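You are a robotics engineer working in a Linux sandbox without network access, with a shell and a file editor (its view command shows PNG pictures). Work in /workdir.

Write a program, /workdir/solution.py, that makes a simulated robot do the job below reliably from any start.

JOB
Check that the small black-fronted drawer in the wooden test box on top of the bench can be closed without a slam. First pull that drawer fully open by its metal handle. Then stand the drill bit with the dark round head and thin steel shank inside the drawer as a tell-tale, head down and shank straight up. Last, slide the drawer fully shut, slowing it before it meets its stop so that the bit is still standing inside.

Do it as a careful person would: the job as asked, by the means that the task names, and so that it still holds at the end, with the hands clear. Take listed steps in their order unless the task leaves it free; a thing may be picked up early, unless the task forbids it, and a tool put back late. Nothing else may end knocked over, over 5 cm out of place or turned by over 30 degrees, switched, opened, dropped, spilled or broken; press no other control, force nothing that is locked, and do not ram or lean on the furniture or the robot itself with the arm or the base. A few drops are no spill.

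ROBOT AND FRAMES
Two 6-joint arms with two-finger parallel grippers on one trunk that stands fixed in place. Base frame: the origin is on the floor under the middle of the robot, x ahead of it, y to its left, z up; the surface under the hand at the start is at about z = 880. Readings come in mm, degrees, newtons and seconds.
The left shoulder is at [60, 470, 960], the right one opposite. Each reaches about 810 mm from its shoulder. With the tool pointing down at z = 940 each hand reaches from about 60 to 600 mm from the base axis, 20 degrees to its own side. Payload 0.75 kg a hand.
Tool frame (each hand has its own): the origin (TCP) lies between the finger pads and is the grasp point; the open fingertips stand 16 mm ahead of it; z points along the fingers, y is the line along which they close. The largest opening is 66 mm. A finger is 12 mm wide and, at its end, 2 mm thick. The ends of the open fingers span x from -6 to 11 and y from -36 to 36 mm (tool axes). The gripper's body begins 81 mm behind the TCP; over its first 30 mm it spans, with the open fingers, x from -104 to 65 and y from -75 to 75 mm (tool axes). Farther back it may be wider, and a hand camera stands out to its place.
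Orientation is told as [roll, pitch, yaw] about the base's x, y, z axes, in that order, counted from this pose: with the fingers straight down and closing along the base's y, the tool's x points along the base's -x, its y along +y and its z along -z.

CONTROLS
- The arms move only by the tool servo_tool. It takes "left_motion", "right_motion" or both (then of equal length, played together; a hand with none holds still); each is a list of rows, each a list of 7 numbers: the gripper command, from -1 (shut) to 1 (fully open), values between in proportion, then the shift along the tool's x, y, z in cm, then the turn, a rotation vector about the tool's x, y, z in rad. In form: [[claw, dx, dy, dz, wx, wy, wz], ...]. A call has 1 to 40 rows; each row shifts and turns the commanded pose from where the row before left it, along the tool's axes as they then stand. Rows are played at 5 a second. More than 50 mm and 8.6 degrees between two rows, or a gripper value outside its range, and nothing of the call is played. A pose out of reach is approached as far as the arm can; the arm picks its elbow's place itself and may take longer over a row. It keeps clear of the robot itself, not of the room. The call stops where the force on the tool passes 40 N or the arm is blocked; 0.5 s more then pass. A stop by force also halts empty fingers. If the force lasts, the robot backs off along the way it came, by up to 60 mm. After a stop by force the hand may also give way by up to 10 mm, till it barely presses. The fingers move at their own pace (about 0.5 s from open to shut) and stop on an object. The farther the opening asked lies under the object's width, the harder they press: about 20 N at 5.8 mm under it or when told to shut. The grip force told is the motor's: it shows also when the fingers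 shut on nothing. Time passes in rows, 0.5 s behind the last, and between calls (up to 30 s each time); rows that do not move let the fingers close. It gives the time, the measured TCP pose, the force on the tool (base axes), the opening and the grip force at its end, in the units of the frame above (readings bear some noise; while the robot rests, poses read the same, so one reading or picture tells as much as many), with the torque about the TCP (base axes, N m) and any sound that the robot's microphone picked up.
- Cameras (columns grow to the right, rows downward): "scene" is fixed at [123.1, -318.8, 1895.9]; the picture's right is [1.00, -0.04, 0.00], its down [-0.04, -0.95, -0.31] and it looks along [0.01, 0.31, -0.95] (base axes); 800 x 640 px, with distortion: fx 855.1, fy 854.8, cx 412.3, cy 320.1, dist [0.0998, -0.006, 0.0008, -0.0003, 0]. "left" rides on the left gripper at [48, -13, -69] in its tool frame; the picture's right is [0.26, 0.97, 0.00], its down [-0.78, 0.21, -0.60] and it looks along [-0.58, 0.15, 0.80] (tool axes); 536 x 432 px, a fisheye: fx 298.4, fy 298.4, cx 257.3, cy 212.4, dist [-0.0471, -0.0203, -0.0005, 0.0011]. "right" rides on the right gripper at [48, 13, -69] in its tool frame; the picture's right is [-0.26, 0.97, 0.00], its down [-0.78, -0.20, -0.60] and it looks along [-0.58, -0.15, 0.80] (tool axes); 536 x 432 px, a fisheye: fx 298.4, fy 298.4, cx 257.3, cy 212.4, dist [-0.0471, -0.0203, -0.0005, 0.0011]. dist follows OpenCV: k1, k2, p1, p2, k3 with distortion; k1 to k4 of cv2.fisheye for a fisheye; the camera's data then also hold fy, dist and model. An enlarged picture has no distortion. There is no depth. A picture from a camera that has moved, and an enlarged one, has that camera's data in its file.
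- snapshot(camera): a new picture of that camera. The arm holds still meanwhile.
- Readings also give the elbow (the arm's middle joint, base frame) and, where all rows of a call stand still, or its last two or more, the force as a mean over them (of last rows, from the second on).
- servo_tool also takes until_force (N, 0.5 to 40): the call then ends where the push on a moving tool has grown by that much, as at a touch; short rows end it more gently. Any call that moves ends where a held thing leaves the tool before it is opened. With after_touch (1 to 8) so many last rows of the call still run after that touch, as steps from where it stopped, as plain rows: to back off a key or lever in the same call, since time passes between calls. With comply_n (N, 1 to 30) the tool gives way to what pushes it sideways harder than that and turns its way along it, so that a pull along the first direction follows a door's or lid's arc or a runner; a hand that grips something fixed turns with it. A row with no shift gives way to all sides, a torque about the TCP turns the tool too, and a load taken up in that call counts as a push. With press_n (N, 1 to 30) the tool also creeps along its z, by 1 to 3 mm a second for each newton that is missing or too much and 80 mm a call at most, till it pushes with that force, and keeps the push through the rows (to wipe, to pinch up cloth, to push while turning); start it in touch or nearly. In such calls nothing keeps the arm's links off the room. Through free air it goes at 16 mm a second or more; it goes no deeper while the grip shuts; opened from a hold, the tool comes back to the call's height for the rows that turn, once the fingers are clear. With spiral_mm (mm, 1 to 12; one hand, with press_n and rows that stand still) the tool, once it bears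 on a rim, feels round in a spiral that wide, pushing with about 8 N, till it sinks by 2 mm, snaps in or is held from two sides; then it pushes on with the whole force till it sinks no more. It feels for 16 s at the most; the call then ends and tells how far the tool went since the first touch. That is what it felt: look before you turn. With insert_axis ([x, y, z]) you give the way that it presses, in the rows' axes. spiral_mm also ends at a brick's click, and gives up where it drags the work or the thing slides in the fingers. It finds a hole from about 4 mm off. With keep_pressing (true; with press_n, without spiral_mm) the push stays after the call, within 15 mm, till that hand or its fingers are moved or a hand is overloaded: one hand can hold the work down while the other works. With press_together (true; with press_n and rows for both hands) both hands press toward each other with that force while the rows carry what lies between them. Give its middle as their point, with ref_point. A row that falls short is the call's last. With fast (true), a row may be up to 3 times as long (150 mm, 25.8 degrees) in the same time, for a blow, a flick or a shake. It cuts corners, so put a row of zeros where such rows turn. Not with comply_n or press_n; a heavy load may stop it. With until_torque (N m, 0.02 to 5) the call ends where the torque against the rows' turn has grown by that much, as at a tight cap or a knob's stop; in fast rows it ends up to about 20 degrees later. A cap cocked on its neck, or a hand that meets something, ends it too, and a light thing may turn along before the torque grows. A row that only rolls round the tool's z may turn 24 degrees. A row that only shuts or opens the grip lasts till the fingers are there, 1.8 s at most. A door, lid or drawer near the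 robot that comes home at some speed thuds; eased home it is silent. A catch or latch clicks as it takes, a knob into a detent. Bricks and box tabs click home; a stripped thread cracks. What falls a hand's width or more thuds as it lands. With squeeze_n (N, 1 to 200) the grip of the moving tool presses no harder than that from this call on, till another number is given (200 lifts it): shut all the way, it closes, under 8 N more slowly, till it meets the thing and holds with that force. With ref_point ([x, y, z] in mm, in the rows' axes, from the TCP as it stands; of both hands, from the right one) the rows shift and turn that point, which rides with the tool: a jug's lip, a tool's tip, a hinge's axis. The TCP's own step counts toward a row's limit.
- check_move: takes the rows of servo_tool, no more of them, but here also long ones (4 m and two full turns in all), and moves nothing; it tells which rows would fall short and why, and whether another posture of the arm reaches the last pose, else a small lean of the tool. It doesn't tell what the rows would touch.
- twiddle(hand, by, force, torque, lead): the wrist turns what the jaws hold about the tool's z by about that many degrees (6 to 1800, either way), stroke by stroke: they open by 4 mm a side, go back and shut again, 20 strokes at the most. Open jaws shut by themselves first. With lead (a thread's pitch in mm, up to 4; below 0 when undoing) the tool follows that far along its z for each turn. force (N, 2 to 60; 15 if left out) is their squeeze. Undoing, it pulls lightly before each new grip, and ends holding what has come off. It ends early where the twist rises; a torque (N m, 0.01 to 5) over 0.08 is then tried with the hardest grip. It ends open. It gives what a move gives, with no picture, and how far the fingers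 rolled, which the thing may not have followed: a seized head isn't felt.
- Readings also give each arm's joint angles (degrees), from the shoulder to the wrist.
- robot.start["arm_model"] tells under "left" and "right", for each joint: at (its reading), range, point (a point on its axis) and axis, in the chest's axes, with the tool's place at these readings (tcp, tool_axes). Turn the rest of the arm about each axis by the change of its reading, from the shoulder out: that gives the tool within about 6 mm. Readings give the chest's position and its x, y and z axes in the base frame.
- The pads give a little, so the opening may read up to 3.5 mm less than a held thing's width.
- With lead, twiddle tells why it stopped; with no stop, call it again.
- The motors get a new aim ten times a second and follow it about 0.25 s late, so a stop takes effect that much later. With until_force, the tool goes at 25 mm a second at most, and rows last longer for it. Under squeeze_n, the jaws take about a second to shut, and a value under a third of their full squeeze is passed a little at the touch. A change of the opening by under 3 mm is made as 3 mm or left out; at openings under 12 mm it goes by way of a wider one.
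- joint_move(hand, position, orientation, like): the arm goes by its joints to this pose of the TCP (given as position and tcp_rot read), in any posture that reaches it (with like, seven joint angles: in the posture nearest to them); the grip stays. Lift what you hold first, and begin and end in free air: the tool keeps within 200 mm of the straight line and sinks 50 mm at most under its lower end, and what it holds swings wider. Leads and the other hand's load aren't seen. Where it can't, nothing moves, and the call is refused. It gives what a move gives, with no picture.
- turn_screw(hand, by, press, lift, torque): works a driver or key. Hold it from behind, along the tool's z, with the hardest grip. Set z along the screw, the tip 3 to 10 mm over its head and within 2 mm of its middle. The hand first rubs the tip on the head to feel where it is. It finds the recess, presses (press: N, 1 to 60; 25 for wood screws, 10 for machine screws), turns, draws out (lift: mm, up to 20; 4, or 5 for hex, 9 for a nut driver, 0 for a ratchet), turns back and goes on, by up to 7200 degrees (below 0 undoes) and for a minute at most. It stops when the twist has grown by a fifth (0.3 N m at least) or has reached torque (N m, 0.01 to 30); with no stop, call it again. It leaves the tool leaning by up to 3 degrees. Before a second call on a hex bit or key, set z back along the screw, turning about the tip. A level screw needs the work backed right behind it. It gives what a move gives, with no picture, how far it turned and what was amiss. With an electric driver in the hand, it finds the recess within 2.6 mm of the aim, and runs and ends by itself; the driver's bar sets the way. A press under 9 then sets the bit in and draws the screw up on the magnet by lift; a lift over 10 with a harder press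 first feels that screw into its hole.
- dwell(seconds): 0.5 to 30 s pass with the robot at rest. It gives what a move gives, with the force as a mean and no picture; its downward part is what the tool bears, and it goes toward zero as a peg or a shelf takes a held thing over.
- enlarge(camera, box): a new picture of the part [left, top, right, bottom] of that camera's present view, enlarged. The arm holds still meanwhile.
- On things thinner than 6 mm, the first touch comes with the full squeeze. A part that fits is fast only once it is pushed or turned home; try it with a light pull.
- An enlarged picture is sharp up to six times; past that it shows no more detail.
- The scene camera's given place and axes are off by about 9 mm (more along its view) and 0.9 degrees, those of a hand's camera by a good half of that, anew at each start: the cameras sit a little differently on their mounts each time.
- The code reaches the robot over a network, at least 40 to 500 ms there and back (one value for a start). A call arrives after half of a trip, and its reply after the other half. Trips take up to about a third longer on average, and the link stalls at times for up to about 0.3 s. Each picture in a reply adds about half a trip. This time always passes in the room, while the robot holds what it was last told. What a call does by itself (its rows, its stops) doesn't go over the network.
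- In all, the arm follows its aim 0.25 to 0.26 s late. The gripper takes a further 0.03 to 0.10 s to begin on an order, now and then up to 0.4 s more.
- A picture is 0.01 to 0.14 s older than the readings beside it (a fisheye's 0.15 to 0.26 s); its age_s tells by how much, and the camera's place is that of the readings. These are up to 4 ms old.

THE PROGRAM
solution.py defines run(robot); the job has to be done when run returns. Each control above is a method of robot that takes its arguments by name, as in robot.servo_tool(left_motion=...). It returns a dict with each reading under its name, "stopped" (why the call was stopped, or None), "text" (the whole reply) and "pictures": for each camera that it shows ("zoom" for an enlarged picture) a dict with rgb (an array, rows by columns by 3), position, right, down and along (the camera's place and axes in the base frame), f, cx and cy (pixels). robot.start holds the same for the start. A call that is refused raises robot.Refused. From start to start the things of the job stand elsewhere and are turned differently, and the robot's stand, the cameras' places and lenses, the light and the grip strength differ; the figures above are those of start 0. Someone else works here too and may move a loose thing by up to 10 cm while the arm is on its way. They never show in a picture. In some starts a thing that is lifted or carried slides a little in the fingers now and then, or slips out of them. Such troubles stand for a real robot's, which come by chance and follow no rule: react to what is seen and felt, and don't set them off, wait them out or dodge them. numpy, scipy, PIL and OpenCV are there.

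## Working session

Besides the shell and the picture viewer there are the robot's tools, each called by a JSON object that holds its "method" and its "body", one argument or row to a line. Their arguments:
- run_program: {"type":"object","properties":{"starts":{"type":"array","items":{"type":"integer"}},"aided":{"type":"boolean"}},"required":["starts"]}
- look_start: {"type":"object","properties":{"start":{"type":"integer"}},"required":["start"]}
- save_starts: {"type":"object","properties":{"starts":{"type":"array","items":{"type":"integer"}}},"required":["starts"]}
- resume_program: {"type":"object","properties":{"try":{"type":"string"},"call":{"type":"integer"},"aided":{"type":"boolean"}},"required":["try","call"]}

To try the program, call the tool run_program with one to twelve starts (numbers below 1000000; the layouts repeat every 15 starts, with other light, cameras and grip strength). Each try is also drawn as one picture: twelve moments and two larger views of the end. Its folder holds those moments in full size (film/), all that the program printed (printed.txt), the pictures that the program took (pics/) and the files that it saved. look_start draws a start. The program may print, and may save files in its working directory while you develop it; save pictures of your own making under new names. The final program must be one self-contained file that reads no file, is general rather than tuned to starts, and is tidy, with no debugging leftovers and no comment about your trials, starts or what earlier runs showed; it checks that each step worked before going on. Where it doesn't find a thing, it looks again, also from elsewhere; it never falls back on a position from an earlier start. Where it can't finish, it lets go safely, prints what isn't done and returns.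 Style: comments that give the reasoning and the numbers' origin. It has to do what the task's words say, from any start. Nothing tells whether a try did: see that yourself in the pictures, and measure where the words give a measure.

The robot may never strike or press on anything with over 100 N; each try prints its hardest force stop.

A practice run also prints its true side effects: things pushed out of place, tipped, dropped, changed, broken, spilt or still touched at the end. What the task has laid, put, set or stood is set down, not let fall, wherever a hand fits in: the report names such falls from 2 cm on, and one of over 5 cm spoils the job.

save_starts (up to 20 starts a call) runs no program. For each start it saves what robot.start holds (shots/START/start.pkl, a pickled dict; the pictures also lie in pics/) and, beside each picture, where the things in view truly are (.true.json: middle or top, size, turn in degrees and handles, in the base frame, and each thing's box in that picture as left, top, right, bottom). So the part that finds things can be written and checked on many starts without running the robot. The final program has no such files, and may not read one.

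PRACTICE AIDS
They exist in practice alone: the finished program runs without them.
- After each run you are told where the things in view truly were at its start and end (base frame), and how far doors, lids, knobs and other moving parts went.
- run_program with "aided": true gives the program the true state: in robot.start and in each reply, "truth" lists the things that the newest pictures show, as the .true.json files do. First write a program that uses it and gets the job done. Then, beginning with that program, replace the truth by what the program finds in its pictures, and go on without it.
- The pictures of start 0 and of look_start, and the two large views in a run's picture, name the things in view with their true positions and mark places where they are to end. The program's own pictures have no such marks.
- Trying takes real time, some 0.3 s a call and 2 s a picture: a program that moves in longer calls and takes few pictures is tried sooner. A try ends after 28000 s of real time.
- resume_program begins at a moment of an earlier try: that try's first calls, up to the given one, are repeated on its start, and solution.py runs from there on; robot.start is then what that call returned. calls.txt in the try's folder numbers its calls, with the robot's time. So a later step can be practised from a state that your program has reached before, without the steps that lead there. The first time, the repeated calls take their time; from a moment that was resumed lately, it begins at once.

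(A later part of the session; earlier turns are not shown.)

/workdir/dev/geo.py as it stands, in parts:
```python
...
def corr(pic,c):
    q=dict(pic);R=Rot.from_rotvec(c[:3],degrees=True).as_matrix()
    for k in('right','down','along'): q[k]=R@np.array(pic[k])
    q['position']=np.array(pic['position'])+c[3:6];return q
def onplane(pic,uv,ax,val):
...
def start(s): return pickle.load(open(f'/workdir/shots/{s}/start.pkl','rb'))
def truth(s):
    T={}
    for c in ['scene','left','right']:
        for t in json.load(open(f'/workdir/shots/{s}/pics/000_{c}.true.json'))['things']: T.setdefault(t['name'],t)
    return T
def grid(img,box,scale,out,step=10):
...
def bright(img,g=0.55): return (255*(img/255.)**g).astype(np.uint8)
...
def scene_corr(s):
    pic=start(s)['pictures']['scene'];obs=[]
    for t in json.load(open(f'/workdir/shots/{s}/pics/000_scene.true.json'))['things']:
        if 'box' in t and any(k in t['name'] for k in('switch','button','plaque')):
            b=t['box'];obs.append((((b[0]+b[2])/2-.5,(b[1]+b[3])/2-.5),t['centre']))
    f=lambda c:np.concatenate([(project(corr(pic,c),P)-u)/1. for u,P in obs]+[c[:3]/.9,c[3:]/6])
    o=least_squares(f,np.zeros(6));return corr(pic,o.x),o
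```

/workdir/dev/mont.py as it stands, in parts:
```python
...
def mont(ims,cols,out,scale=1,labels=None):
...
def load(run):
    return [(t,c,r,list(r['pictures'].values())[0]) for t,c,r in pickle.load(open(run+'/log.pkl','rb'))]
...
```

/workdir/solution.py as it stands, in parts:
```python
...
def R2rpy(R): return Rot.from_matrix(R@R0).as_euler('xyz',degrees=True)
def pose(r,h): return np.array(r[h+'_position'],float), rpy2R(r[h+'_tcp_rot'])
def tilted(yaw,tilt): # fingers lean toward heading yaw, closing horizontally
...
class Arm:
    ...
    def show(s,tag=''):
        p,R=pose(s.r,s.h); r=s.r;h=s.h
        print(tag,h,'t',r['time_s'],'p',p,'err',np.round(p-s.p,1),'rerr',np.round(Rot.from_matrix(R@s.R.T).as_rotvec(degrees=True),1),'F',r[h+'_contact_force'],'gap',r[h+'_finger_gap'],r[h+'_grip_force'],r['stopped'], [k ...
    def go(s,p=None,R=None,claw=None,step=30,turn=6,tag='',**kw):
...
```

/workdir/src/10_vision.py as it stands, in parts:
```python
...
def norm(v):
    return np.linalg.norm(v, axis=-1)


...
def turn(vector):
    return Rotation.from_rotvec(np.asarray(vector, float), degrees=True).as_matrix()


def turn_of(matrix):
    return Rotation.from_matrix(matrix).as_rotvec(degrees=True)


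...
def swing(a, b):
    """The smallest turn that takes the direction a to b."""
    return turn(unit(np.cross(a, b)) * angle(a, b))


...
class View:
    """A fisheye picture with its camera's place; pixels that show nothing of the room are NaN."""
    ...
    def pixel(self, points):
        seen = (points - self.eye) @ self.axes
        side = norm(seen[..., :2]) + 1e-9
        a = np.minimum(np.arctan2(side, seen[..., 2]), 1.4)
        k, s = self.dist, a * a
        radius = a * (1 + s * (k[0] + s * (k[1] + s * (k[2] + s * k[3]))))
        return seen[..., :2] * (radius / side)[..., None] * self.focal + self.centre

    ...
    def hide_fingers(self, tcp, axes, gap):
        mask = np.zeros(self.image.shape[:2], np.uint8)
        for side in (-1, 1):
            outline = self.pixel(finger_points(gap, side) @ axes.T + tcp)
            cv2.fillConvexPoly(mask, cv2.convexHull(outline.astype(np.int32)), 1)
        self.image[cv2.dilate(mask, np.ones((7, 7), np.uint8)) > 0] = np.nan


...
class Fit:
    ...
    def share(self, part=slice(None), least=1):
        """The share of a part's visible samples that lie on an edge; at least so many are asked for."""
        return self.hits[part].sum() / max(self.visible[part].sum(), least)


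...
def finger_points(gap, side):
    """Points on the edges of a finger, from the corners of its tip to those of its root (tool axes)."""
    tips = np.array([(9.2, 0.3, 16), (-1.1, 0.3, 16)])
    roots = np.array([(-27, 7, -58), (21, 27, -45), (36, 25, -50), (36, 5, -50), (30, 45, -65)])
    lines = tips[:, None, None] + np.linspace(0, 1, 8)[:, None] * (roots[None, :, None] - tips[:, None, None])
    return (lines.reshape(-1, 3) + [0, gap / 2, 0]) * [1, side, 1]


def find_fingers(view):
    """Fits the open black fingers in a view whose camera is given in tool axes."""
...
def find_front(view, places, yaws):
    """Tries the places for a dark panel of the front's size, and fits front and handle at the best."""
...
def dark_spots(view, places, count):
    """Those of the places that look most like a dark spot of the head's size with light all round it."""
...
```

```bash
cd /workdir; cat > src/20_arm.py <<'E'
# ---------------------------------------------------------------------------- the arms
class Trouble(Exception):
    """A step did not work."""


SHOULDERS = {"left": np.array([60, 470, 960.0]), "right": np.array([60, -470, 960.0])}
TOOL_DOWN = np.diag([-1.0, 1.0, -1.0])
WRIST_BACK = 200                 # from the TCP to the wrist's middle
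STRETCH = 592                    # upper arm and forearm measure 606 together; the elbow must stay a little bent


def leaning(heading, tilt):
    """Tool axes with the fingers leaning from straight down toward a heading, and closing level."""
    return turn(np.multiply.outer(heading, Z)) @ turn(np.multiply.outer(tilt, -Y)) @ TOOL_DOWN


def camera_pose(picture):
    return np.array(picture["position"], float), np.array([picture[k] for k in ("right", "down", "along")], float).T


class Arm:
    """One arm with its camera. aim is the commanded pose; place and axes are where the soft joints got to."""

    def __init__(self, robot, name):
        self.robot, self.name = robot, name
        self.read(robot.start)
        self.aim, self.aim_axes, self.asked_gap = self.place, self.axes, OPEN_GAP
        picture = robot.start["pictures"][name]
        eye, axes = camera_pose(picture)
        self.told_mount = self.mount = ((eye - self.place) @ self.axes, self.axes.T @ axes)
        self.mount_share, self.lightest = 0, picture["rgb"]
        self.calibrate(picture)

    def read(self, reply):
        self.place = np.array(reply[self.name + "_position"], float)
        self.axes = Rotation.from_euler("xyz", reply[self.name + "_tcp_rot"], degrees=True).as_matrix() @ TOOL_DOWN
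        self.gap = reply[self.name + "_finger_gap"]

    def calibrate(self, picture):
        """Finds how the camera truly sits, from its view of the open fingers.

        The black fingers stay put while the room changes behind them, so the lightest of all pictures shows them best.
        """
        self.lightest = np.maximum(self.lightest, picture["rgb"])
        eye, axes = self.told_mount
        fingers = find_fingers(View(dict(picture, rgb=self.lightest), eye, axes))
        if fingers.share() > max(0.6, self.mount_share):
            self.mount, self.mount_share = ((eye - fingers.place) @ fingers.axes, fingers.axes.T @ axes), fingers.share()

    def look(self):
        picture = self.robot.snapshot(camera=self.name)["pictures"][self.name]
        if self.mount_share < 0.95 and self.gap > OPEN_GAP - 1:
            self.calibrate(picture)
        # The camera's told pose gives the tool's at the very moment of the picture.
        eye, axes = camera_pose(picture)
        self.axes = Rotation.from_matrix(axes @ self.told_mount[1].T).as_matrix()
        self.place = eye - self.axes @ self.told_mount[0]
        view = View(picture, self.place + self.axes @ self.mount[0], self.axes @ self.mount[1])
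        view.hide_fingers(self.place, self.axes, self.gap)
        return view

    def go(self, place=None, axes=None, gap=None, speed=140):
        """Moves the aim in a straight line (speed in mm/s), and waits till the arm has followed."""
        place = self.aim if place is None else np.array(place, float)
        axes = self.aim_axes if axes is None else axes
        self.asked_gap = self.asked_gap if gap is None else gap
        claw = 2 * self.asked_gap / OPEN_GAP - 1
        shift, spin = place - self.aim, turn_of(self.aim_axes.T @ axes)
        count = int(np.ceil(max(5 * norm(shift) / speed, norm(spin) / 6, 1)))       # 5 rows a second
        rows = [[claw, *(shift / count / 10 @ self.aim_axes @ turn(spin * i / count)), *np.radians(spin / count)]
                for i in range(count)] + [[claw] + [0] * 6]
        for i in range(0, len(rows), 40):
            reply = self.robot.servo_tool(**{self.name + "_motion": np.array(rows[i:i + 40], float).tolist()})
            self.read(reply)
            if reply["stopped"]:
                self.aim, self.aim_axes = self.place, self.axes
                raise Trouble(f"the {self.name} arm was stopped: {reply['stopped']}")
        self.aim, self.aim_axes = place, axes

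    def bring(self, place, axes=None, gap=None, speed=60, within=2.0):
        """Brings the hand itself to the place: the aim leads it by as much as the joints' friction holds it back."""
        self.go(self.aim + place - self.place, axes, gap, speed)
        for _ in range(4):
            miss = place - self.place
            if norm(miss) < within or norm(self.aim - self.place) > 25:
                break
            self.go(self.aim + miss, speed=min(speed, 30))

    def lag(self, way):
        return (self.aim - self.place) @ way

    def feel(self, way, limit):
        """Creeps on along a way that the hand is moving already, till it meets something; tells whether it did.

        The force reading is mostly friction, but the arm is a spring of about 1.5 N/mm: a hand that falls
        6 mm further behind its aim within three steps presses with some 9 N. That push is then taken back.
        """
        lags = [self.lag(way)]
        for _ in range(int(limit / 3)):
            self.go(self.aim + 3 * way, speed=8)
            lags.append(self.lag(way))
            if lags[-1] - min(lags[-4:]) > 6:
                self.go(self.aim - (lags[-1] - min(lags[-6:])) * way, speed=15)
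                return True
        return False

    def withdraw(self, gap, distance):
        """Lets go and backs off along the fingers; the aim rises first, as the shoulder sticks for about 15 mm."""
        self.go(gap=gap)
        self.go(self.aim + max(0, 8 - self.lag(Z)) * Z, speed=40)
        self.go(self.aim - distance * self.aim_axes[:, 2], speed=50)


# ---------------------------------------------------------------------------- room for the hand
def box_points(low, high):
    points = grid(*[np.linspace(a, b, int((b - a) / 16) + 2) for a, b in zip(low, high)])
    return points[((points == low) | (points == high)).sum(axis=1) >= 2]


def right_hand_points(gap):
    """Points on the edges of the fingers, their rail, the motor, the camera and the wrist (tool axes)."""
    boxes = [((-32, -75, -104), (30, 75, -81)), ((-110, -22, -150), (-55, 22, -98)),
             ((42, 4, -88), (64, 22, -66)), ((-25, -30, -225), (25, 30, -104))]
    return np.vstack([finger_points(gap, -1), finger_points(gap, 1)] + [box_points(*box) for box in boxes])


# What stands fixed on the bench, as boxes in the shut drawer's frame.
MACHINES = [((44, -130, -68), (345, 130, 66)),          # test box
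            ((40, -262, -68), (140, -138, 115)),        # runner tester
            ((20, -212, -40), (40, -188, 43)),          # its knob and button
            ((-10, -565, -68), (270, -375, -38)),       # foot of the press
            ((72, -530, -38), (230, -435, 450)),        # its ram, head and lever
            ((-30, -680, -68), (80, -580, 62)),         # heater
            ((-135, 236, -68), (400, 256, 600))]        # partition


def drawer_boxes(out):
    """Handle, front and side walls of the drawer, when it stands out so far."""
    boxes = [((-5, -50, -5), (FRONT_X, 50, 5)), ((FRONT_X, -FRONT_Y, -FRONT_Z), (50, FRONT_Y, FRONT_Z)),
             ((50, WALL_Y, -38), (310, WALL_Y + 7, WALL_Z)), ((50, -WALL_Y - 7, -38), (310, -WALL_Y, WALL_Z))]
    return [(low - out * X, high - out * X) for low, high in np.array(boxes, float)]


def clearance(tcps, axes, gap, boxes, doubt):
    """The right hand's least distance to the boxes for many poses, if these may lie sideways by doubt."""
    points = right_hand_points(gap) @ np.swapaxes(axes, 1, 2) + tcps[:, None]
    least = np.full(len(tcps), np.inf)
    for low, high in boxes:
        beyond = np.maximum(low - points, points - high) - doubt * (X + Y)
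        least = np.minimum(least, (norm(np.maximum(beyond, 0)) + np.minimum(beyond.max(axis=-1), 0)).min(axis=1))
    return least


def reach_left(tcps, axes, shoulder):
    """How much further the arm could stretch."""
    return STRETCH - norm(tcps - WRIST_BACK * axes[..., 2] - shoulder)


E
cat > src/30_job.py <<'E'
# ---------------------------------------------------------------------------- the job
# The handle is pinched across its bar from 40 degrees off the upright: one finger goes down between bar and
# front, and the camera looks on from the left.
HANDLE_AXES = leaning(0, 40) @ turn(90 * Z)
HANDLE_PINCH = np.array([3, 0, 3.0])      # the middle of the pads (tool axes)
HANDLE_GAP = 44                           # leaves 17 mm beside the bar, and 8 mm between fingertip and front
# The shank is pinched near its top, so that the hand stays over the tray's walls.
BIT_PINCH, PINCH_HEIGHT, BIT_GAP = np.array([3, 0, 3.0]), 54, 42
TILTS = np.arange(16, 47, 2.0)


class Job:
    def __init__(self, robot):
        self.left, self.right = Arm(robot, "left"), Arm(robot, "right")
        self.origin = self.frame = None     # the shut drawer's frame in the base frame
        self.front = None                   # pose of the drawer's front as the left camera saw it last
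        self.out = 0.0                      # how far the drawer stands out
        self.tilt = self.heading = None     # of the right hand, for which the bit that it holds is upright

    def to_base(self, points):
        return np.asarray(points, float) @ self.frame.T + self.origin

    def to_drawer(self, points):
        return (points - self.origin) @ self.frame

    # ------------------------------------------------------------------------ getting ready
    def draw_hands_back(self):
        """Brings both hands before the bench's edge, where nothing stands in their way."""
        self.right.go([190, -250, 1090], leaning(0, 15))
        left = self.left
        if left.place[1] > 340:
            # A tall partition may stand between this hand and the box, from about 170 mm before the shoulder
            # on. Turned sideways the hand reaches only 75 mm ahead, so it passes close by the shoulder.
            sideways = leaning(-90, 0)
            left.go([115, max(left.place[1] - 130, 340), 1090], sideways)
            left.go([115, 250, 1090], speed=60)

    def find_drawer(self):
        places = grid(np.arange(280, 600, 10), np.arange(-100, 300, 10), BENCH_Z + HANDLE_Z + np.array([-15, 0, 15]))
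        for y, heading, tilt in ((140, 0, 52), (200, -15, 42), (100, 15, 45), (60, -15, 52)):
            self.left.go([195, y, 1085], leaning(heading, tilt))
            front = find_front(self.left.look(), places, np.arange(-24, 25, 8))
            if front:
                self.front = front
                self.set_frame(front.place)
                return
        raise Trouble("the drawer was not found")

    def set_frame(self, origin):
        """The wrist's readings are off by up to 6 degrees, so a smaller skew says that the box stands square."""
        yaw = turn_of(self.front.axes)[2]
        self.origin, self.frame = origin, turn((yaw if abs(yaw) > 8 else 0) * Z)

    # ------------------------------------------------------------------------ the drawer
    def see_front(self, slack=15):
        front = fit_front(self.left.look(), self.front.place, self.front.axes, [slack] * 3 + [3] * 3, (20, 10, 5, 3))
        self.front = front or self.front
        return front

    def handle_pose(self, back):
        axes = self.front.axes @ HANDLE_AXES
        return self.front.place - axes @ (HANDLE_PINCH + back * Z), axes

    def grip_handle(self):
        """Closes in on the handle and aims anew from a picture at each stop, since the arm's errors change."""
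        left, seen = self.left, 0
        left.go(*self.handle_pose(95))
        seen += bool(self.see_front())
        left.bring(*self.handle_pose(55), gap=HANDLE_GAP, within=5)
        seen += bool(self.see_front(8))
        if not seen:
            raise Trouble("the drawer's front was not seen from near")
        left.bring(*self.handle_pose(28), speed=40, within=3)
        self.see_front(4)
        left.bring(*self.handle_pose(0), speed=30)
        left.go(gap=0)
        self.check_handle()

    def check_handle(self):
        if not 3.5 < self.left.gap < 12:        # the 9 mm bar reads about 6 between the soft pads
            raise Trouble("the handle is not in the fingers")

    def slide(self, way, distance):
        """Slides the held drawer to its stop, which is expected at the distance; gives how far it went."""
        left, begin = self.left, self.left.place
        # At 45 mm/s no jolt could tip the bit: with its heavy head that takes about 300 mm/s.
        for short_of, speed in ((160, 45), (115, 45), (70, 45), (30, 30), (9, 12)):
            step = distance - short_of - (left.place - begin) @ way
            if step > 0:
                left.go(left.aim + step * way, speed=speed)
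                self.check_handle()
                if left.lag(way) > 22:
                    left.go(left.aim - 14 * way, speed=20)
                    raise Trouble("the drawer sticks")
        stopped = left.feel(way, 45)
        self.check_handle()
        if not stopped:
            raise Trouble("the drawer's stop was not felt")
        return (left.place - begin) @ way

    def let_handle_go(self):
        self.front.place = self.left.place + self.left.axes @ HANDLE_PINCH
        self.left.withdraw(HANDLE_GAP, 85)

    def open_drawer(self):
        self.grip_handle()
        self.set_frame(self.left.place + self.left.axes @ HANDLE_PINCH)
        self.out = self.slide(-self.frame[:, 0], TRAVEL)
        self.let_handle_go()
        self.see_front()
        print(f"The drawer is open by {self.out:.0f} mm.")
        self.left.go(self.left.aim + 70 * Y)

    def shut_drawer(self):
        self.grip_handle()
        went = self.slide(self.frame[:, 0], self.out)
        self.let_handle_go()
        self.see_front()
        print(f"The drawer went in by {went:.0f} mm.")

    # ------------------------------------------------------------------------ the bit
    def find_bit(self):
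        places = self.to_base(grid(np.arange(-150, 110, 5), np.arange(-720, 0, 5), [FOOT - HANDLE_Z]))
        for y, heading in ((-280, 0), (-480, 0), (-230, 30), (-380, -20)):
            self.right.go(self.to_base([-170, y, 140]), self.frame @ leaning(heading, 20), gap=OPEN_GAP)
            view = self.right.look()
            for spot in dark_spots(view, places, 8):
                bit = self.standing_bit(view, spot, Z)
                if bit:
                    return bit
        raise Trouble("the bit was not found")

    def standing_bit(self, view, place, axis):
        bit = fit_bit(view, place, axis)
        head = bit.edges[:, 9] > 0
        return bit if bit.share(head, 20) > 0.92 and bit.share(~head, 20) > 0.55 else None

    def see_bit(self, bit, radius=30):
        view = self.right.look()
        near = np.arange(-radius, radius + 1, 3)
        for spot in dark_spots(view, bit.place + grid(near, near, [0]), 3):
            again = self.standing_bit(view, spot, bit.axes[:, 2])
            if again:
                return again
        return None

    def rate_grips(self, feet, headings, out, doubt):
        """For each tilt the best of the feet and headings at which to hold an upright bit, with its rating."""
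        shoulder = self.to_drawer(SHOULDERS["right"])
        best = []
        for tilt in TILTS:
            foot, heading = np.repeat(feet, len(headings), axis=0), np.tile(headings, len(feet))
            axes = leaning(heading, np.full(len(heading), tilt))
            tcps = foot + PINCH_HEIGHT * Z - axes @ BIT_PINCH
            room = clearance(tcps, axes, BIT_GAP, MACHINES + drawer_boxes(out), doubt)
            outward = np.degrees(np.arctan2(*(foot - shoulder)[:, 1::-1].T))
            rating = (np.minimum(room, 14 + room / 10) + 2 * np.minimum(reach_left(tcps, axes, shoulder), 0)
                      - np.abs(heading - outward) / 40)
            i = np.argmax(rating)
            best.append((rating[i], foot[i], heading[i]))
        return best

    def plan(self, foot):
        """Chooses how to pick the bit up and where to stand it, so that the hand has the most room at both ends."""
        picks = self.rate_grips(foot[None], np.arange(-60, 91, 5.0), self.out, 8)
        spots = grid(np.arange(-125, -64, 15), np.arange(-44, 17, 10), [FLOOR_Z])
        places = self.rate_grips(spots, np.arange(40, 91, 10.0), TRAVEL, 15)

        def rating(pair):
            # A bit set down up to 10 degrees askew just rocks onto its head: it tips only from 33 degrees on.
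            askew = abs(TILTS[pair[0]] - TILTS[pair[1]])
            low, high = sorted((picks[pair[0]][0], places[pair[1]][0]))
            return low + high / 10 - askew * (0.6 if askew <= 10 else 100)

        i, j = max(itertools.product(range(len(TILTS)), repeat=2), key=rating)
        return (TILTS[i], *picks[i]), (TILTS[j], *places[j])

    def bit_pose(self, bit, heading, tilt, back):
        axis = bit.axes[:, 2]
        axes = swing(Z, axis) @ self.frame @ leaning(heading, tilt)
        # Coming in a little from below keeps the head well inside the picture.
        return bit.place + (PINCH_HEIGHT - FOOT) * axis - axes @ (BIT_PINCH + back * (Z - X / 8)), axes

    def pick_bit(self, bit):
        right = self.right
        pick, self.place = self.plan(np.append(self.to_drawer(bit.place)[:2], -HANDLE_Z))
        print("plan", pick, self.place)
        tilt, _, _, heading = pick
        right.go(*self.bit_pose(bit, heading, tilt, 110))
        for back, within in ((60, 5), (30, 3), (0, 2)):
            bit = self.see_bit(bit)
            if not bit:
                raise Trouble("the bit is no longer where it was")
            right.bring(*self.bit_pose(bit, heading, tilt, back), gap=BIT_GAP, speed=30 + back / 2, within=within)
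        bit = self.see_bit(bit)
        right.go(gap=0)
        self.check_bit()
        self.tilt, self.heading = tilt, heading
        self.wrist_error = (self.frame @ leaning(heading, tilt)).T @ right.aim_axes
        self.held = (bit.place - right.place) @ right.axes, bit.axes[:, 2] @ right.axes
        self.see_held()
        self.bench = right.place[2] + (right.axes @ self.held[0])[2] - FOOT
        right.go(right.aim + 60 * Z, speed=50)
        self.check_bit()
        self.see_held()

    def check_bit(self):
        if not 6 < self.right.gap < 13:
            raise Trouble("the bit is not in the fingers")

    def see_held(self):
        right = self.right
        view = right.look()
        bit = fit_bit(view, right.place + right.axes @ self.held[0], right.axes @ self.held[1])
        self.held = (bit.place - right.place) @ right.axes, bit.axes[:, 2] @ right.axes
        print("held", self.held)

    def carry_pose(self, foot, heading, tilt):
        """The tool's pose that puts the held bit's foot there; it leans more where the arm would not reach."""
        while True:
            axes = self.frame @ leaning(heading, tilt) @ self.wrist_error
            place = self.to_base(foot) - axes @ (self.held[0] - FOOT * self.held[1])
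            if reach_left(place, axes, SHOULDERS["right"]) > -3 or tilt > 55:
                return place, axes
            tilt += 1

    def stand_bit(self):
        right = self.right
        tilt, _, spot, heading = self.place
        here = self.to_drawer(right.place)
        low, high = 40 - HANDLE_Z, WALL_Z + 32
        if here[0] > -60:
            right.go(right.aim + (-60 - here[0]) * self.frame[:, 0], speed=80)
        right.go(*self.carry_pose([-80, -170, low], heading, tilt), speed=80)
        right.bring(*self.carry_pose([-85, -160, high], heading, tilt), within=6)
        self.see_held()
        right.go(*self.carry_pose([spot[0], min(spot[1], -45), high], heading, tilt), speed=60)
        self.see_held()
        right.go(*self.carry_pose(spot + 50 * Z, heading, tilt), speed=40)
        right.bring(*self.carry_pose(spot + 25 * Z, heading, tilt), speed=30, within=5)
        self.see_held()
        if not right.feel(-Z, 54):
            raise Trouble("the tray's floor was not felt")
        self.see_held()
        print("foot", self.to_drawer(right.place + right.axes @ (self.held[0] - FOOT * self.held[1])), spot)
        bit = Fit.__new__(Fit)
        bit.place, bit.axes = right.place + right.axes @ self.held[0], swing(Z, right.axes @ self.held[1])
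        right.withdraw(36, 50)
        bit = self.see_bit(bit)
        print("stands", bit and (bit.place, bit.axes[:, 2]))
        right.go(right.aim - 30 * right.aim_axes[:, 2] + 20 * Z)
        right.go(self.to_base([-170, -280, 140]), self.frame @ leaning(0, 20))


def run(robot):
    job = Job(robot)
    job.draw_hands_back()
    job.find_drawer()
    job.open_drawer()
    job.pick_bit(job.find_bit())
    job.stand_bit()
    job.shut_drawer()
E
cat > dev/harness.py <<'E'


# ======================= development harness
import pickle, sys, time
np.set_printoptions(suppress=True, precision=1, linewidth=200)
_run = run
LOG = []
TRUTH = {}
def _who():
    f = sys._getframe(2); names = []
    while f and len(names) < 3:
        if f.f_code.co_name not in ('call', 'go', '<listcomp>', 'look', '_look', 'run', '_run'): names.append(f.f_code.co_name)
        f = f.f_back
    return '<'.join(names[:2])
class _Robot:
    def __init__(self, robot):
        self._r = robot; self.start = robot.start; self.Refused = robot.Refused; self.n = 0
        self._t(robot.start)
    def _t(self, r):
        for t in r.get('truth') or []: TRUTH[t['name']] = t
    def __getattr__(self, k):
        def call(**kw):
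            self.n += 1
            r = getattr(self._r, k)(**kw); self._t(r); self.last = r
            extra = [l for l in r['text'].split('\n') if 'sound' in l.lower() or 'hear' in l.lower() or 'short' in l.lower() or 'reach' in l.lower()]
            if extra or r.get('stopped'): print('   !!', self.n, r.get('stopped'), extra)
            return r
        return call
_go = Arm.go
def _go2(self, *a, **k):
    who = _who()
    try: _go(self, *a, **k)
    finally:
        r = self.robot.last
        print('%3d %s %-24s t%.0f p%s lag%s r%.1f F%s g%.1f' % (self.robot.n, self.name[0].upper(), who, r['time_s'], self.place, self.aim - self.place,
              norm(turn_of(self.aim_axes @ self.axes.T)), np.round(r[self.name + '_contact_force']).astype(int), self.gap))
Arm.go = _go2
_look0 = Arm.look
def _look(self):
    v = _look0(self); r = self.robot.last; pic = dict(r['pictures'][self.name])
    pic['rgb'] = cv2.imencode('.png', pic['rgb'])[1]
    LOG.append(dict(n=self.robot.n, hand=self.name, who=_who(), pic=pic, eye=v.eye, axes=v.axes, place=self.place, tool=self.axes, gap=self.gap, truth=r.get('truth'), fits=[], share=self.mount_share))
    return v
Arm.look = _look
_ff = fit_front
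def fit_front(*a, **k):
    f = _ff(*a, **k)
    if f and LOG:
        LOG[-1]['fits'].append(('front', f.place, f.axes, f.edges, f.hits, f.visible))
        H = np.array(TRUTH['test drawer']['handles'][0]) if TRUTH else 0
        pn = f.edges[:, 0] > FRONT_X - 1
        print('%3d   front err%s rot%s panel %d/%d handle %d/%d' % (LOG[-1]['n'], f.place - H, turn_of(f.axes), f.hits[pn].sum(), f.visible[pn].sum(), f.hits[~pn].sum(), f.visible[~pn].sum()), TRUTH and TRUTH['test drawer']['now'])
    else: print('      front none')
    return f
_fb = fit_bit
def fit_bit(*a, **k):
    f = _fb(*a, **k); h = f.edges[:, 9] > 0
    LOG[-1]['fits'].append(('bit', f.place, f.axes, f.edges, f.hits, f.visible))
    t = TRUTH.get('26 mm cup bit')
    if f.share(h) > 0.8:
        e = f.place + (34.5 - FOOT) * f.axes[:, 2] - (t['centre'] if t else 0)
        print('%3d   bit err%s lean%s head %d/%d shank %d/%d' % (LOG[-1]['n'], e, f.axes[:2, 2] * 57.3, f.hits[h].sum(), f.visible[h].sum(), f.hits[~h].sum(), f.visible[~h].sum()), t and (t['centre'], t['tilt']))
    return f
def run(robot):
    try: _run(_Robot(robot))
    finally: pickle.dump(LOG, open('log.pkl', 'wb'))
E
cat > dev/build.sh <<'E'
#!/bin/bash
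cd /workdir
if [ "$1" = final ]; then cat src/*.py > solution.py; else cat src/*.py dev/harness.py > solution.py; fi
python3 -m py_compile solution.py && wc -l solution.py
E
chmod +x dev/build.sh; dev/build.sh
cat > /tmp/a.py <<'E'
import sys,time; sys.path.insert(0,'/workdir/dev')
from geo import *
import glob
for f in sorted(glob.glob('/workdir/src/*.py')): exec(open(f).read())
np.set_printoptions(suppress=True,precision=1,linewidth=200)
for s in range(15):
    T=truth(s);H=np.array(T['test drawer']['handles'][0]);B=np.array(T['26 mm cup bit']['centre'])-H;B[2]=-68
    j=Job.__new__(Job);j.origin=H;j.frame=np.eye(3);j.out=220;t0=time.time()
    a,b=j.plan(B);print(s,H[:2],'pick t%d r%.1f %s h%d'%a,' place t%d r%.1f %s h%d'%b,'%.1f'%(time.time()-t0))
E
python3 /tmp/a.py
```

```text
796 solution.py
0 [368. 110.] pick t22 r18.2 [ -77. -376.  -68.] h0  place t22 r16.7 [-65.  -4. -29.] h80 1.8
1 [368. 160.] pick t32 r21.1 [-107. -488.  -68.] h0  place t32 r15.3 [-65. -14. -29.] h80 1.9
2 [468. 160.] pick t40 r-7.7 [  13. -165.  -68.] h5  place t40 r2.6 [-95. -34. -29.] h90 1.9
3 [418. 160.] pick t36 r21.6 [ -89. -236.  -68.] h55  place t36 r9.6 [-80. -14. -29.] h80 2.3
4 [468.  60.] pick t22 r17.1 [ -77. -178.  -68.] h70  place t22 r16.4 [-65.  -4. -29.] h60 2.1
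5 [418. 110.] pick t32 r16.1 [ -33. -184.  -68.] h45  place t32 r15.8 [-65.  16. -29.] h70 2.1
6 [368. 160.] pick t40 r12.0 [  -9. -357.  -68.] h75  place t40 r11.4 [-65.  16. -29.] h70 2.2
7 [368. 160.] pick t32 r22.2 [-101. -291.  -68.] h35  place t32 r15.3 [-65. -14. -29.] h80 1.6
8 [368. 160.] pick t32 r11.6 [  33. -343.  -68.] h35  place t32 r15.3 [-65. -14. -29.] h80 1.7
9 [368. 160.] pick t32 r15.4 [ -43. -485.  -68.] h5  place t32 r15.3 [-65. -14. -29.] h80 2.3
10 [368. 110.] pick t36 r15.0 [  -7. -259.  -68.] h10  place t36 r15.5 [-65.  16. -29.] h70 2.2
11 [368. 110.] pick t22 r19.4 [ -89. -396.  -68.] h0  place t22 r16.7 [-65.  -4. -29.] h80 1.8
12 [368. 160.] pick t32 r16.5 [ -60. -416.  -68.] h40  place t32 r15.3 [-65. -14. -29.] h80 2.0
13 [468.  60.] pick t22 r16.2 [-103. -149.  -68.] h90  place t22 r16.4 [-65.  -4. -29.] h60 2.0
14 [368. 110.] pick t22 r20.0 [-111. -530.  -68.] h5  place t22 r16.7 [-65.  -4. -29.] h80 1.7
```

```bash
cd /workdir; python3 - <<'E'
import re
p='src/20_arm.py';s=open(p).read()
s=s.replace("""            ((20, -212, -40), (40, -188, 43)),          # its knob and button
""","""            ((20, -212, 17), (40, -188, 43)),           # its knob
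            ((29, -207, -35), (40, -193, -21)),         # its button
""")
open(p,'w').write(s)
p='src/30_job.py';s=open(p).read()
s=s.replace("np.array([3, 0, 3.0]), 54, 42","np.array([3, 0, 3.0]), 54, 36")
s=s.replace("- np.abs(heading - outward) / 40)","- np.abs(heading - outward) / 40 - abs(tilt - 26) / 8)")
open(p,'w').write(s)
E
dev/build.sh; python3 /tmp/a.py
```

```text
797 solution.py
0 [368. 110.] pick t26 r18.2 [ -77. -376.  -68.] h40  place t26 r16.6 [-65.  16. -29.] h70 2.4
1 [368. 160.] pick t30 r20.7 [-107. -488.  -68.] h0  place t30 r14.9 [-80. -14. -29.] h80 2.4
2 [468. 160.] pick t46 r-2.4 [  13. -165.  -68.] h15  place t46 r-3.2 [-95. -24. -29.] h90 2.4
3 [418. 160.] pick t34 r20.4 [ -89. -236.  -68.] h55  place t34 r8.4 [-80. -24. -29.] h80 2.3
4 [468.  60.] pick t26 r17.2 [ -77. -178.  -68.] h65  place t26 r16.3 [-65.   6. -29.] h60 2.3
5 [418. 110.] pick t28 r15.4 [ -33. -184.  -68.] h45  place t28 r15.8 [-65.  -4. -29.] h70 2.4
6 [368. 160.] pick t32 r10.3 [  -9. -357.  -68.] h75  place t32 r14.6 [-65. -14. -29.] h80 2.4
7 [368. 160.] pick t30 r21.8 [-101. -291.  -68.] h50  place t30 r14.9 [-80. -14. -29.] h80 1.7
8 [368. 160.] pick t30 r12.2 [  33. -343.  -68.] h30  place t30 r14.9 [-80. -14. -29.] h80 2.4
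9 [368. 160.] pick t30 r14.9 [ -43. -485.  -68.] h5  place t30 r14.9 [-80. -14. -29.] h80 2.2
10 [368. 110.] pick t36 r13.8 [  -7. -259.  -68.] h10  place t36 r14.2 [-65.  16. -29.] h70 2.1
11 [368. 110.] pick t26 r19.4 [ -89. -396.  -68.] h40  place t26 r16.6 [-65.  16. -29.] h70 1.7
12 [368. 160.] pick t30 r16.2 [ -60. -416.  -68.] h40  place t30 r14.9 [-80. -14. -29.] h80 1.7
13 [468.  60.] pick t26 r16.1 [-103. -149.  -68.] h90  place t26 r16.3 [-65.   6. -29.] h60 1.7
14 [368. 110.] pick t26 r20.5 [-111. -530.  -68.] h10  place t26 r16.6 [-65.  16. -29.] h70 1.7
```

{"method": "run_program", "body": {
  "starts": [7],
  "aided": true
}}

```text
start 7: the program crashed; ended at 74 s after 46 calls; force stops 0; side effects: cup bit is still touched; picture: runs/008_start7/film.png
truly, at the start (base frame, mm): test drawer middle [523.0, 160.0, 937.0], slid to 0.0 (shut 0.0, open 220.0); 26 mm cup bit middle [267.0, -131.0, 914.0], turned 87.0 degrees; runner tester switch middle [397.0, -40.0, 978.0], turned to -0.0 degrees (shut 0.0, open 90.0); runner tester zero button middle [403.0, -40.0, 920.0], slid to -0.0 (shut 0.0, open 5.0); blank plaque middle [289.0, -208.0, 889.0], turned -90.0 degrees; branding press ram middle [469.0, -310.0, 1043.0], slid to -0.0 (shut 0.0, open 44.0); grooved carcass middle [370.0, 502.0, 927.0], turned 180.0 degrees; dowels drawer middle [444.0, 94.0, 716.0], slid to 0.0 (shut 0.0, open 336.0); branding press lever middle [473.0, -365.0, 1280.0], turned to -0.0 degrees (shut 0.0, open 80.0)
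truly, at the end (base frame, mm): test drawer middle [303.0, 160.0, 937.0], slid to 220.0 (shut 0.0, open 220.0); 26 mm cup bit middle [266.0, -130.0, 915.0], turned 87.0 degrees; test drawer tray top [319.0, 160.0, 919.0], turned -90.0 degrees; blank plaque middle [289.0, -208.0, 889.0], turned -90.0 degrees; runner tester switch middle [397.0, -40.0, 978.0], turned to -0.0 degrees (shut 0.0, open 90.0); branding press ram middle [469.0, -310.0, 1043.0], slid to -0.0 (shut 0.0, open 44.0); die heater switch middle [347.0, -465.0, 928.0], turned to -0.0 degrees (shut 0.0, open 90.0); dowels drawer middle [444.0, 94.0, 716.0], slid to 0.0 (shut 0.0, open 336.0); grooved carcass middle [370.0, 502.0, 927.0], turned 180.0 degrees
truly, parts that move: test drawer slides from 0 (shut) to 220 (open) mm: 0 at the start, 0 to 220 on the way, 220 at the end; runner tester switch turns from 0 (shut) to 90 (open) degrees: -0 at the start, -0 to -0 on the way, -0 at the end; runner tester zero button slides from 0 (shut) to 5 (open) mm: -0 at the start, -0 to -0 on the way, -0 at the end; branding press ram slides from 0 (shut) to 44 (open) mm: -0 at the start, -0 to -0 on the way, -0 at the end; dowels drawer slides from 0 (shut) to 336 (open) mm: 0 at the start, 0 to 0 on the way, 0 at the end; branding press lever turns from 0 (shut) to 80 (open) degrees: -0 at the start, -0 to -0 on the way, -0 at the end; die heater switch turns from 0 (shut) to 90 (open) degrees: -0 at the start, -0 to -0 on the way, -0 at the end
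0, -131.0, 914.0], 0)
plan (np.float64(28.0), np.float64(23.25659482252076), array([-111.9, -263.5,  -68. ]), np.float64(55.0)) (np.float64(28.0), np.float64(14.954623541614506), array([-80., -24., -29.]), np.float64(90.0))
 31 R pick_bit<<module>        t56 p[ 201.4 -166.9 1013.8] lag[ 1.7 -0.7  1.9] r0.4 F[ 2 13  4] g65.9
 32   bit err[-11.2  14.6   0.4] lean[-1.4 -6. ] head 32/32 shank 26/36 ([267.0, -131.0, 914.0], 0)
 33 R bring<pick_bit           t58 p[ 235.3 -155.4  988. ] lag[ 2.7  4.2 -2.3] r0.5 F[-7 -9 -2] g35.9
 34 R bring<pick_bit           t60 p[ 235.7 -151.7  984.5] lag[ 1.8  4.6 -3.2] r0.7 F[ -4 -10  -2] g35.9
 35   bit err[-6.6  9.1  4.5] lean[-3.4 -8.5] head 33/33 shank 33/35 ([267.0, -131.0, 914.0], 0)
 36 R bring<pick_bit           t62 p[ 250.4 -136.1  968.3] lag[ 1.1 -1.2 -8.3] r0.9 F[-1  1  6] g35.9
 37 R bring<pick_bit           t63 p[ 249.2 -142.7  959.2] lag[ 0.3 -0.5 -3.9] r0.2 F[3 7 4] g35.9
 38 R bring<pick_bit           t65 p[ 248.4 -143.7  958.3] lag[0.3 1.1 1.4] r0.4 F[ 2  4 -4] g35.9
 39 R bring<pick_bit           t66 p[ 247.9 -144.4  958.7] lag[0.7 3.4 6.3] r0.9 F[  0   2 -10] g35.9
 40 R bring<pick_bit           t67 p[ 248.7 -142.4  963.3] lag[0.4 3.7 6.7] r0.9 F[  2   0 -12] g35.9
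 41   bit err[-4.4  8.8  5.2] lean[ 0.1 -5.1] head 33/33 shank 33/35 ([267.0, -131.0, 914.0], 0)
 42 R bring<pick_bit           t70 p[ 262.7 -122.2  952.8] lag[ 2.4  3.  -3.9] r1.0 F[ -8 -10  -4] g35.9
 43 R bring<pick_bit           t71 p[ 264.5 -120.6  947.3] lag[ 1.2  0.3 -8.4] r1.4 F[-2 -2  5] g35.9
 44 R bring<pick_bit           t72 p[ 263.8 -122.5  943. ] lag[ 0.7 -0.5 -8.7] r1.0 F[0 2 8] g35.9
 45   bit err[-6.3  5.3  4.7] lean[-3.2 -7. ] head 30/33 shank 28/35 ([267.0, -131.0, 914.0], 0)
 46 R pick_bit<<module>        t74 p[ 264.2 -122.7  942.5] lag[ 0.3 -0.3 -8.2] r1.1 F[1 0 8] g9.0
Traceback (most recent call last):
  File "solution.py", line 796, in run
    try: _run(_Robot(robot))
         ~~~~^^^^^^^^^^^^^^^
  File "solution.py", line 729, in run
    job.pick_bit(job.find_bit())
    ~~~~~~~~~~~~^^^^^^^^^^^^^^^^
  File "solution.py", line 669, in pick_bit
    self.held = (bit.place - right.place) @ right.axes, bit.axes[:, 2] @ right.axes
                 ^^^^^^^^^
AttributeError: 'NoneType' object has no attribute 'place'
```

```bash
cd /workdir; head -62 runs/008_start7/printed.txt | cut -c1-150
cat > dev/show.py <<'E'
import sys; sys.path.insert(0,'/workdir/dev')
from geo import *
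exec(open('/workdir/src/10_vision.py').read())
def entries(run):
    import glob
    L=pickle.load(open(glob.glob('/workdir/runs/%03d_*'%int(run))[0]+'/log.pkl','rb'))
    for e in L: e['pic']['rgb']=cv2.imdecode(e['pic']['rgb'],1)
    return L
def view(e):
    v=View(e['pic'],e['eye'],e['axes']);v.hide_fingers(e['place'],e['tool'],e['gap']);return v
def draw_e(e,s=1.5,crop=None,fits=None):
    v=view(e);img=cv2.resize(bright(e['pic']['rgb'],.7),None,fx=s,fy=s,interpolation=cv2.INTER_CUBIC)
    for k,p,a,E,h,vis in (fits or e['fits']):
        u=v.pixel(E[:,:3]@a.T+p)
        for q,hh,vv in zip((u+.5)*s-.5,h,vis): cv2.circle(img,tuple(np.round(q).astype(int).tolist()),1,(0,255,0) if hh else (255,0,0) if vv else (0,0,255),-1)
    if crop: img=img[int(crop[1]*s):int(crop[3]*s),int(crop[0]*s):int(crop[2]*s)]
    return img
if __name__=='__main__':
    cols=int(sys.argv[1]);s=float(sys.argv[2]);crop=None;ims=[];lab=[]
    for a in sys.argv[3:]:
        if a[0]=='c': crop=[int(x) for x in a[1:].split(',')];continue
        run,ns=a.split(':');L={e['n']:e for e in entries(run)}
        for n in ns.split(','): ims.append(draw_e(L[int(n)],s,crop));lab.append(run+':'+n)
    mont(ims,cols,'/workdir/view/a.png',1,lab)
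E
python3 dev/show.py 4 2.2 c170,0,350,310 8:32,35,41,45
```

```text
  1 R draw_hands_back<<module> t3 p[ 189.7 -248.2 1091.2] lag[ 0.3 -1.8 -1.2] r0.6 F[ 6 11  5] g65.9
  2 L find_drawer<<module>     t6 p[ 193.8  139.6 1090. ] lag[ 1.2  0.4 -5. ] r1.1 F[2 0 4] g65.9
  3   front err[ -8.1 -10.2   8.4] rot[-1.4  0.1 -2.1] panel 74/88 handle 32/40 0.0
  3   front err[-1.9 -7.8  6.3] rot[-1.3  1.6 -1.6] panel 85/88 handle 21/40 0.0
  3   front err[ -8.6 -10.9   8.5] rot[-1.3 -0.  -1.9] panel 74/88 handle 29/40 0.0
      front none
  3   front err[-1.8 -7.9  6.3] rot[-1.2  1.6 -1.5] panel 85/88 handle 21/40 0.0
  3   front err[-1.8 -7.9  6.3] rot[-1.2  1.6 -1.5] panel 85/88 handle 21/40 0.0
  4 L grip_handle<open_drawer  t11 p[ 295.4  153.8 1032.9] lag[ 1.6 -2.8 -1.3] r0.4 F[-5 11 -4] g65.9
  5   front err[-3.3 -3.1  6.2] rot[ 0.1 -1.2  0. ] panel 61/61 handle 33/40 0.0
  6 L bring<grip_handle        t13 p[ 327.6  150.  1002.3] lag[ 1.2  0.9 -5.5] r0.6 F[-1 -1  7] g44.1
  7 L bring<grip_handle        t14 p[326.9 153.6 995.2] lag[ 0.8  1.1 -2.9] r0.3 F[ 1 -4  5] g44.1
  8   front err[-3.  -3.5  4.5] rot[-0.1 -1.3 -0.3] panel 52/53 handle 22/40 0.0
  9 L bring<grip_handle        t16 p[346.  153.9 978.1] lag[ 0.5  0.7 -5.2] r0.6 F[-2 -1  6] g44.1
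 10   front err[-2.7 -3.9  3.4] rot[ 0.1 -1.3 -0.2] panel 49/50 handle 22/40 0.0
 11 L bring<grip_handle        t19 p[363.4 152.3 954.5] lag[ 1.2  1.1 -5.5] r0.5 F[-2  1  6] g44.1
 12 L grip_handle<open_drawer  t20 p[363.8 152.3 954.4] lag[ 0.8  1.1 -5.4] r0.4 F[-4  3  4] g9.8
 13 L slide<open_drawer        t23 p[312.1 152.1 953.9] lag[-7.5  1.3 -4.9] r1.0 F[ 8 -9  6] g9.4
 14 L slide<open_drawer        t25 p[257.9 152.  954.3] lag[-6.6  1.4 -5.3] r1.3 F[ 7 -8  7] g9.4
 15 L slide<open_drawer        t27 p[214.5 151.8 954.3] lag[-7.3  1.6 -5.3] r1.4 F[ 5 -9  6] g9.4
 16 L slide<open_drawer        t29 p[173.  152.  954.2] lag[-6.5  1.4 -5.2] r1.5 F[ 4 -4  7] g9.4
 17 L slide<open_drawer        t32 p[151.5 152.1 954.6] lag[-5.2  1.3 -5.6] r1.5 F[6 2 6] g9.4
 18 L feel<slide               t34 p[148.2 152.2 954.3] lag[-4.9  1.2 -5.3] r1.5 F[6 4 4] g9.4
 19 L feel<slide               t35 p[145.5 152.  954.5] lag[-5.2  1.4 -5.5] r1.4 F[6 4 2] g9.4
 20 L feel<slide               t36 p[142.9 152.1 954.4] lag[-5.6  1.3 -5.4] r1.5 F[8 4 0] g9.4
 21 L feel<slide               t38 p[142.9 152.1 954.4] lag[-8.6  1.3 -5.4] r1.5 F[13  3  0] g9.4
 22 L feel<slide               t39 p[142.7 152.1 954.3] lag[-11.4   1.3  -5.3] r1.7 F[18  2  0] g9.4
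 23 L feel<slide               t41 p[143.  152.1 954.3] lag[-5.2  1.3 -5.3] r1.7 F[ 3 -4  6] g9.4
 24 L withdraw<let_handle_go   t43 p[143.  152.  954.3] lag[-5.2  1.4 -5.3] r1.7 F[ 2  1 -2] g44.1
 25 L withdraw<let_handle_go   t44 p[139.5 155.5 955.9] lag[-1.7 -2.1  6.4] r1.5 F[ 2  2 -7] g44.1
 26 L withdraw<let_handle_go   t47 p[  83.1  153.4 1017.8] lag[-1.4  0.1  8.4] r2.0 F[ 1 -2 -9] g44.1
 27   front err[-3.6 -4.5  4.9] rot[-0.7 -0.4 -0.3] panel 55/55 handle 31/40 220.0
The drawer is open by 221 mm.
 28 L open_drawer<<module>     t49 p[  81.7  219.6 1023.5] lag[0.  3.9 2.7] r1.2 F[ -4 -13  -1] g44.1
 29 R find_bit<<module>        t51 p[ 193.4 -128.4 1094.7] lag[ 2.4  3.7 -2.6] r0.7 F[  0 -13  -9] g65.9
 30   bit err[-16.1  21.1  -4.8] lean[-6.2 -3.4] head 33/33 shank 35/35 ([267.0, -131.0, 914.0], 0)
plan (np.float64(28.0), np.float64(23.25659482252076), array([-111.9, -263.5,  -68. ]), np.float64(55.0)) (np.float64(28.0), np.float64(14.95462354161
 31 R pick_bit<<module>        t56 p[ 201.4 -166.9 1013.8] lag[ 1.7 -0.7  1.9] r0.4 F[ 2 13  4] g65.9
 32   bit err[-11.2  14.6   0.4] lean[-1.4 -6. ] head 32/32 shank 26/36 ([267.0, -131.0, 914.0], 0)
 33 R bring<pick_bit           t58 p[ 235.3 -155.4  988. ] lag[ 2.7  4.2 -2.3] r0.5 F[-7 -9 -2] g35.9
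 34 R bring<pick_bit           t60 p[ 235.7 -151.7  984.5] lag[ 1.8  4.6 -3.2] r0.7 F[ -4 -10  -2] g35.9
 35   bit err[-6.6  9.1  4.5] lean[-3.4 -8.5] head 33/33 shank 33/35 ([267.0, -131.0, 914.0], 0)
 36 R bring<pick_bit           t62 p[ 250.4 -136.1  968.3] lag[ 1.1 -1.2 -8.3] r0.9 F[-1  1  6] g35.9
 37 R bring<pick_bit           t63 p[ 249.2 -142.7  959.2] lag[ 0.3 -0.5 -3.9] r0.2 F[3 7 4] g35.9
 38 R bring<pick_bit           t65 p[ 248.4 -143.7  958.3] lag[0.3 1.1 1.4] r0.4 F[ 2  4 -4] g35.9
 39 R bring<pick_bit           t66 p[ 247.9 -144.4  958.7] lag[0.7 3.4 6.3] r0.9 F[  0   2 -10] g35.9
 40 R bring<pick_bit           t67 p[ 248.7 -142.4  963.3] lag[0.4 3.7 6.7] r0.9 F[  2   0 -12] g35.9
 41   bit err[-4.4  8.8  5.2] lean[ 0.1 -5.1] head 33/33 shank 33/35 ([267.0, -131.0, 914.0], 0)
 42 R bring<pick_bit           t70 p[ 262.7 -122.2  952.8] lag[ 2.4  3.  -3.9] r1.0 F[ -8 -10  -4] g35.9
 43 R bring<pick_bit           t71 p[ 264.5 -120.6  947.3] lag[ 1.2  0.3 -8.4] r1.4 F[-2 -2  5] g35.9
 44 R bring<pick_bit           t72 p[ 263.8 -122.5  943. ] lag[ 0.7 -0.5 -8.7] r1.0 F[0 2 8] g35.9
 45   bit err[-6.3  5.3  4.7] lean[-3.2 -7. ] head 30/33 shank 28/35 ([267.0, -131.0, 914.0], 0)
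 46 R pick_bit<<module>        t74 p[ 264.2 -122.7  942.5] lag[ 0.3 -0.3 -8.2] r1.1 F[1 0 8] g9.0
Traceback (most recent call last):
  File "solution.py", line 796, in run
    try: _run(_Robot(robot))
         ~~~~^^^^^^^^^^^^^^^
  File "solution.py", line 729, in run
```

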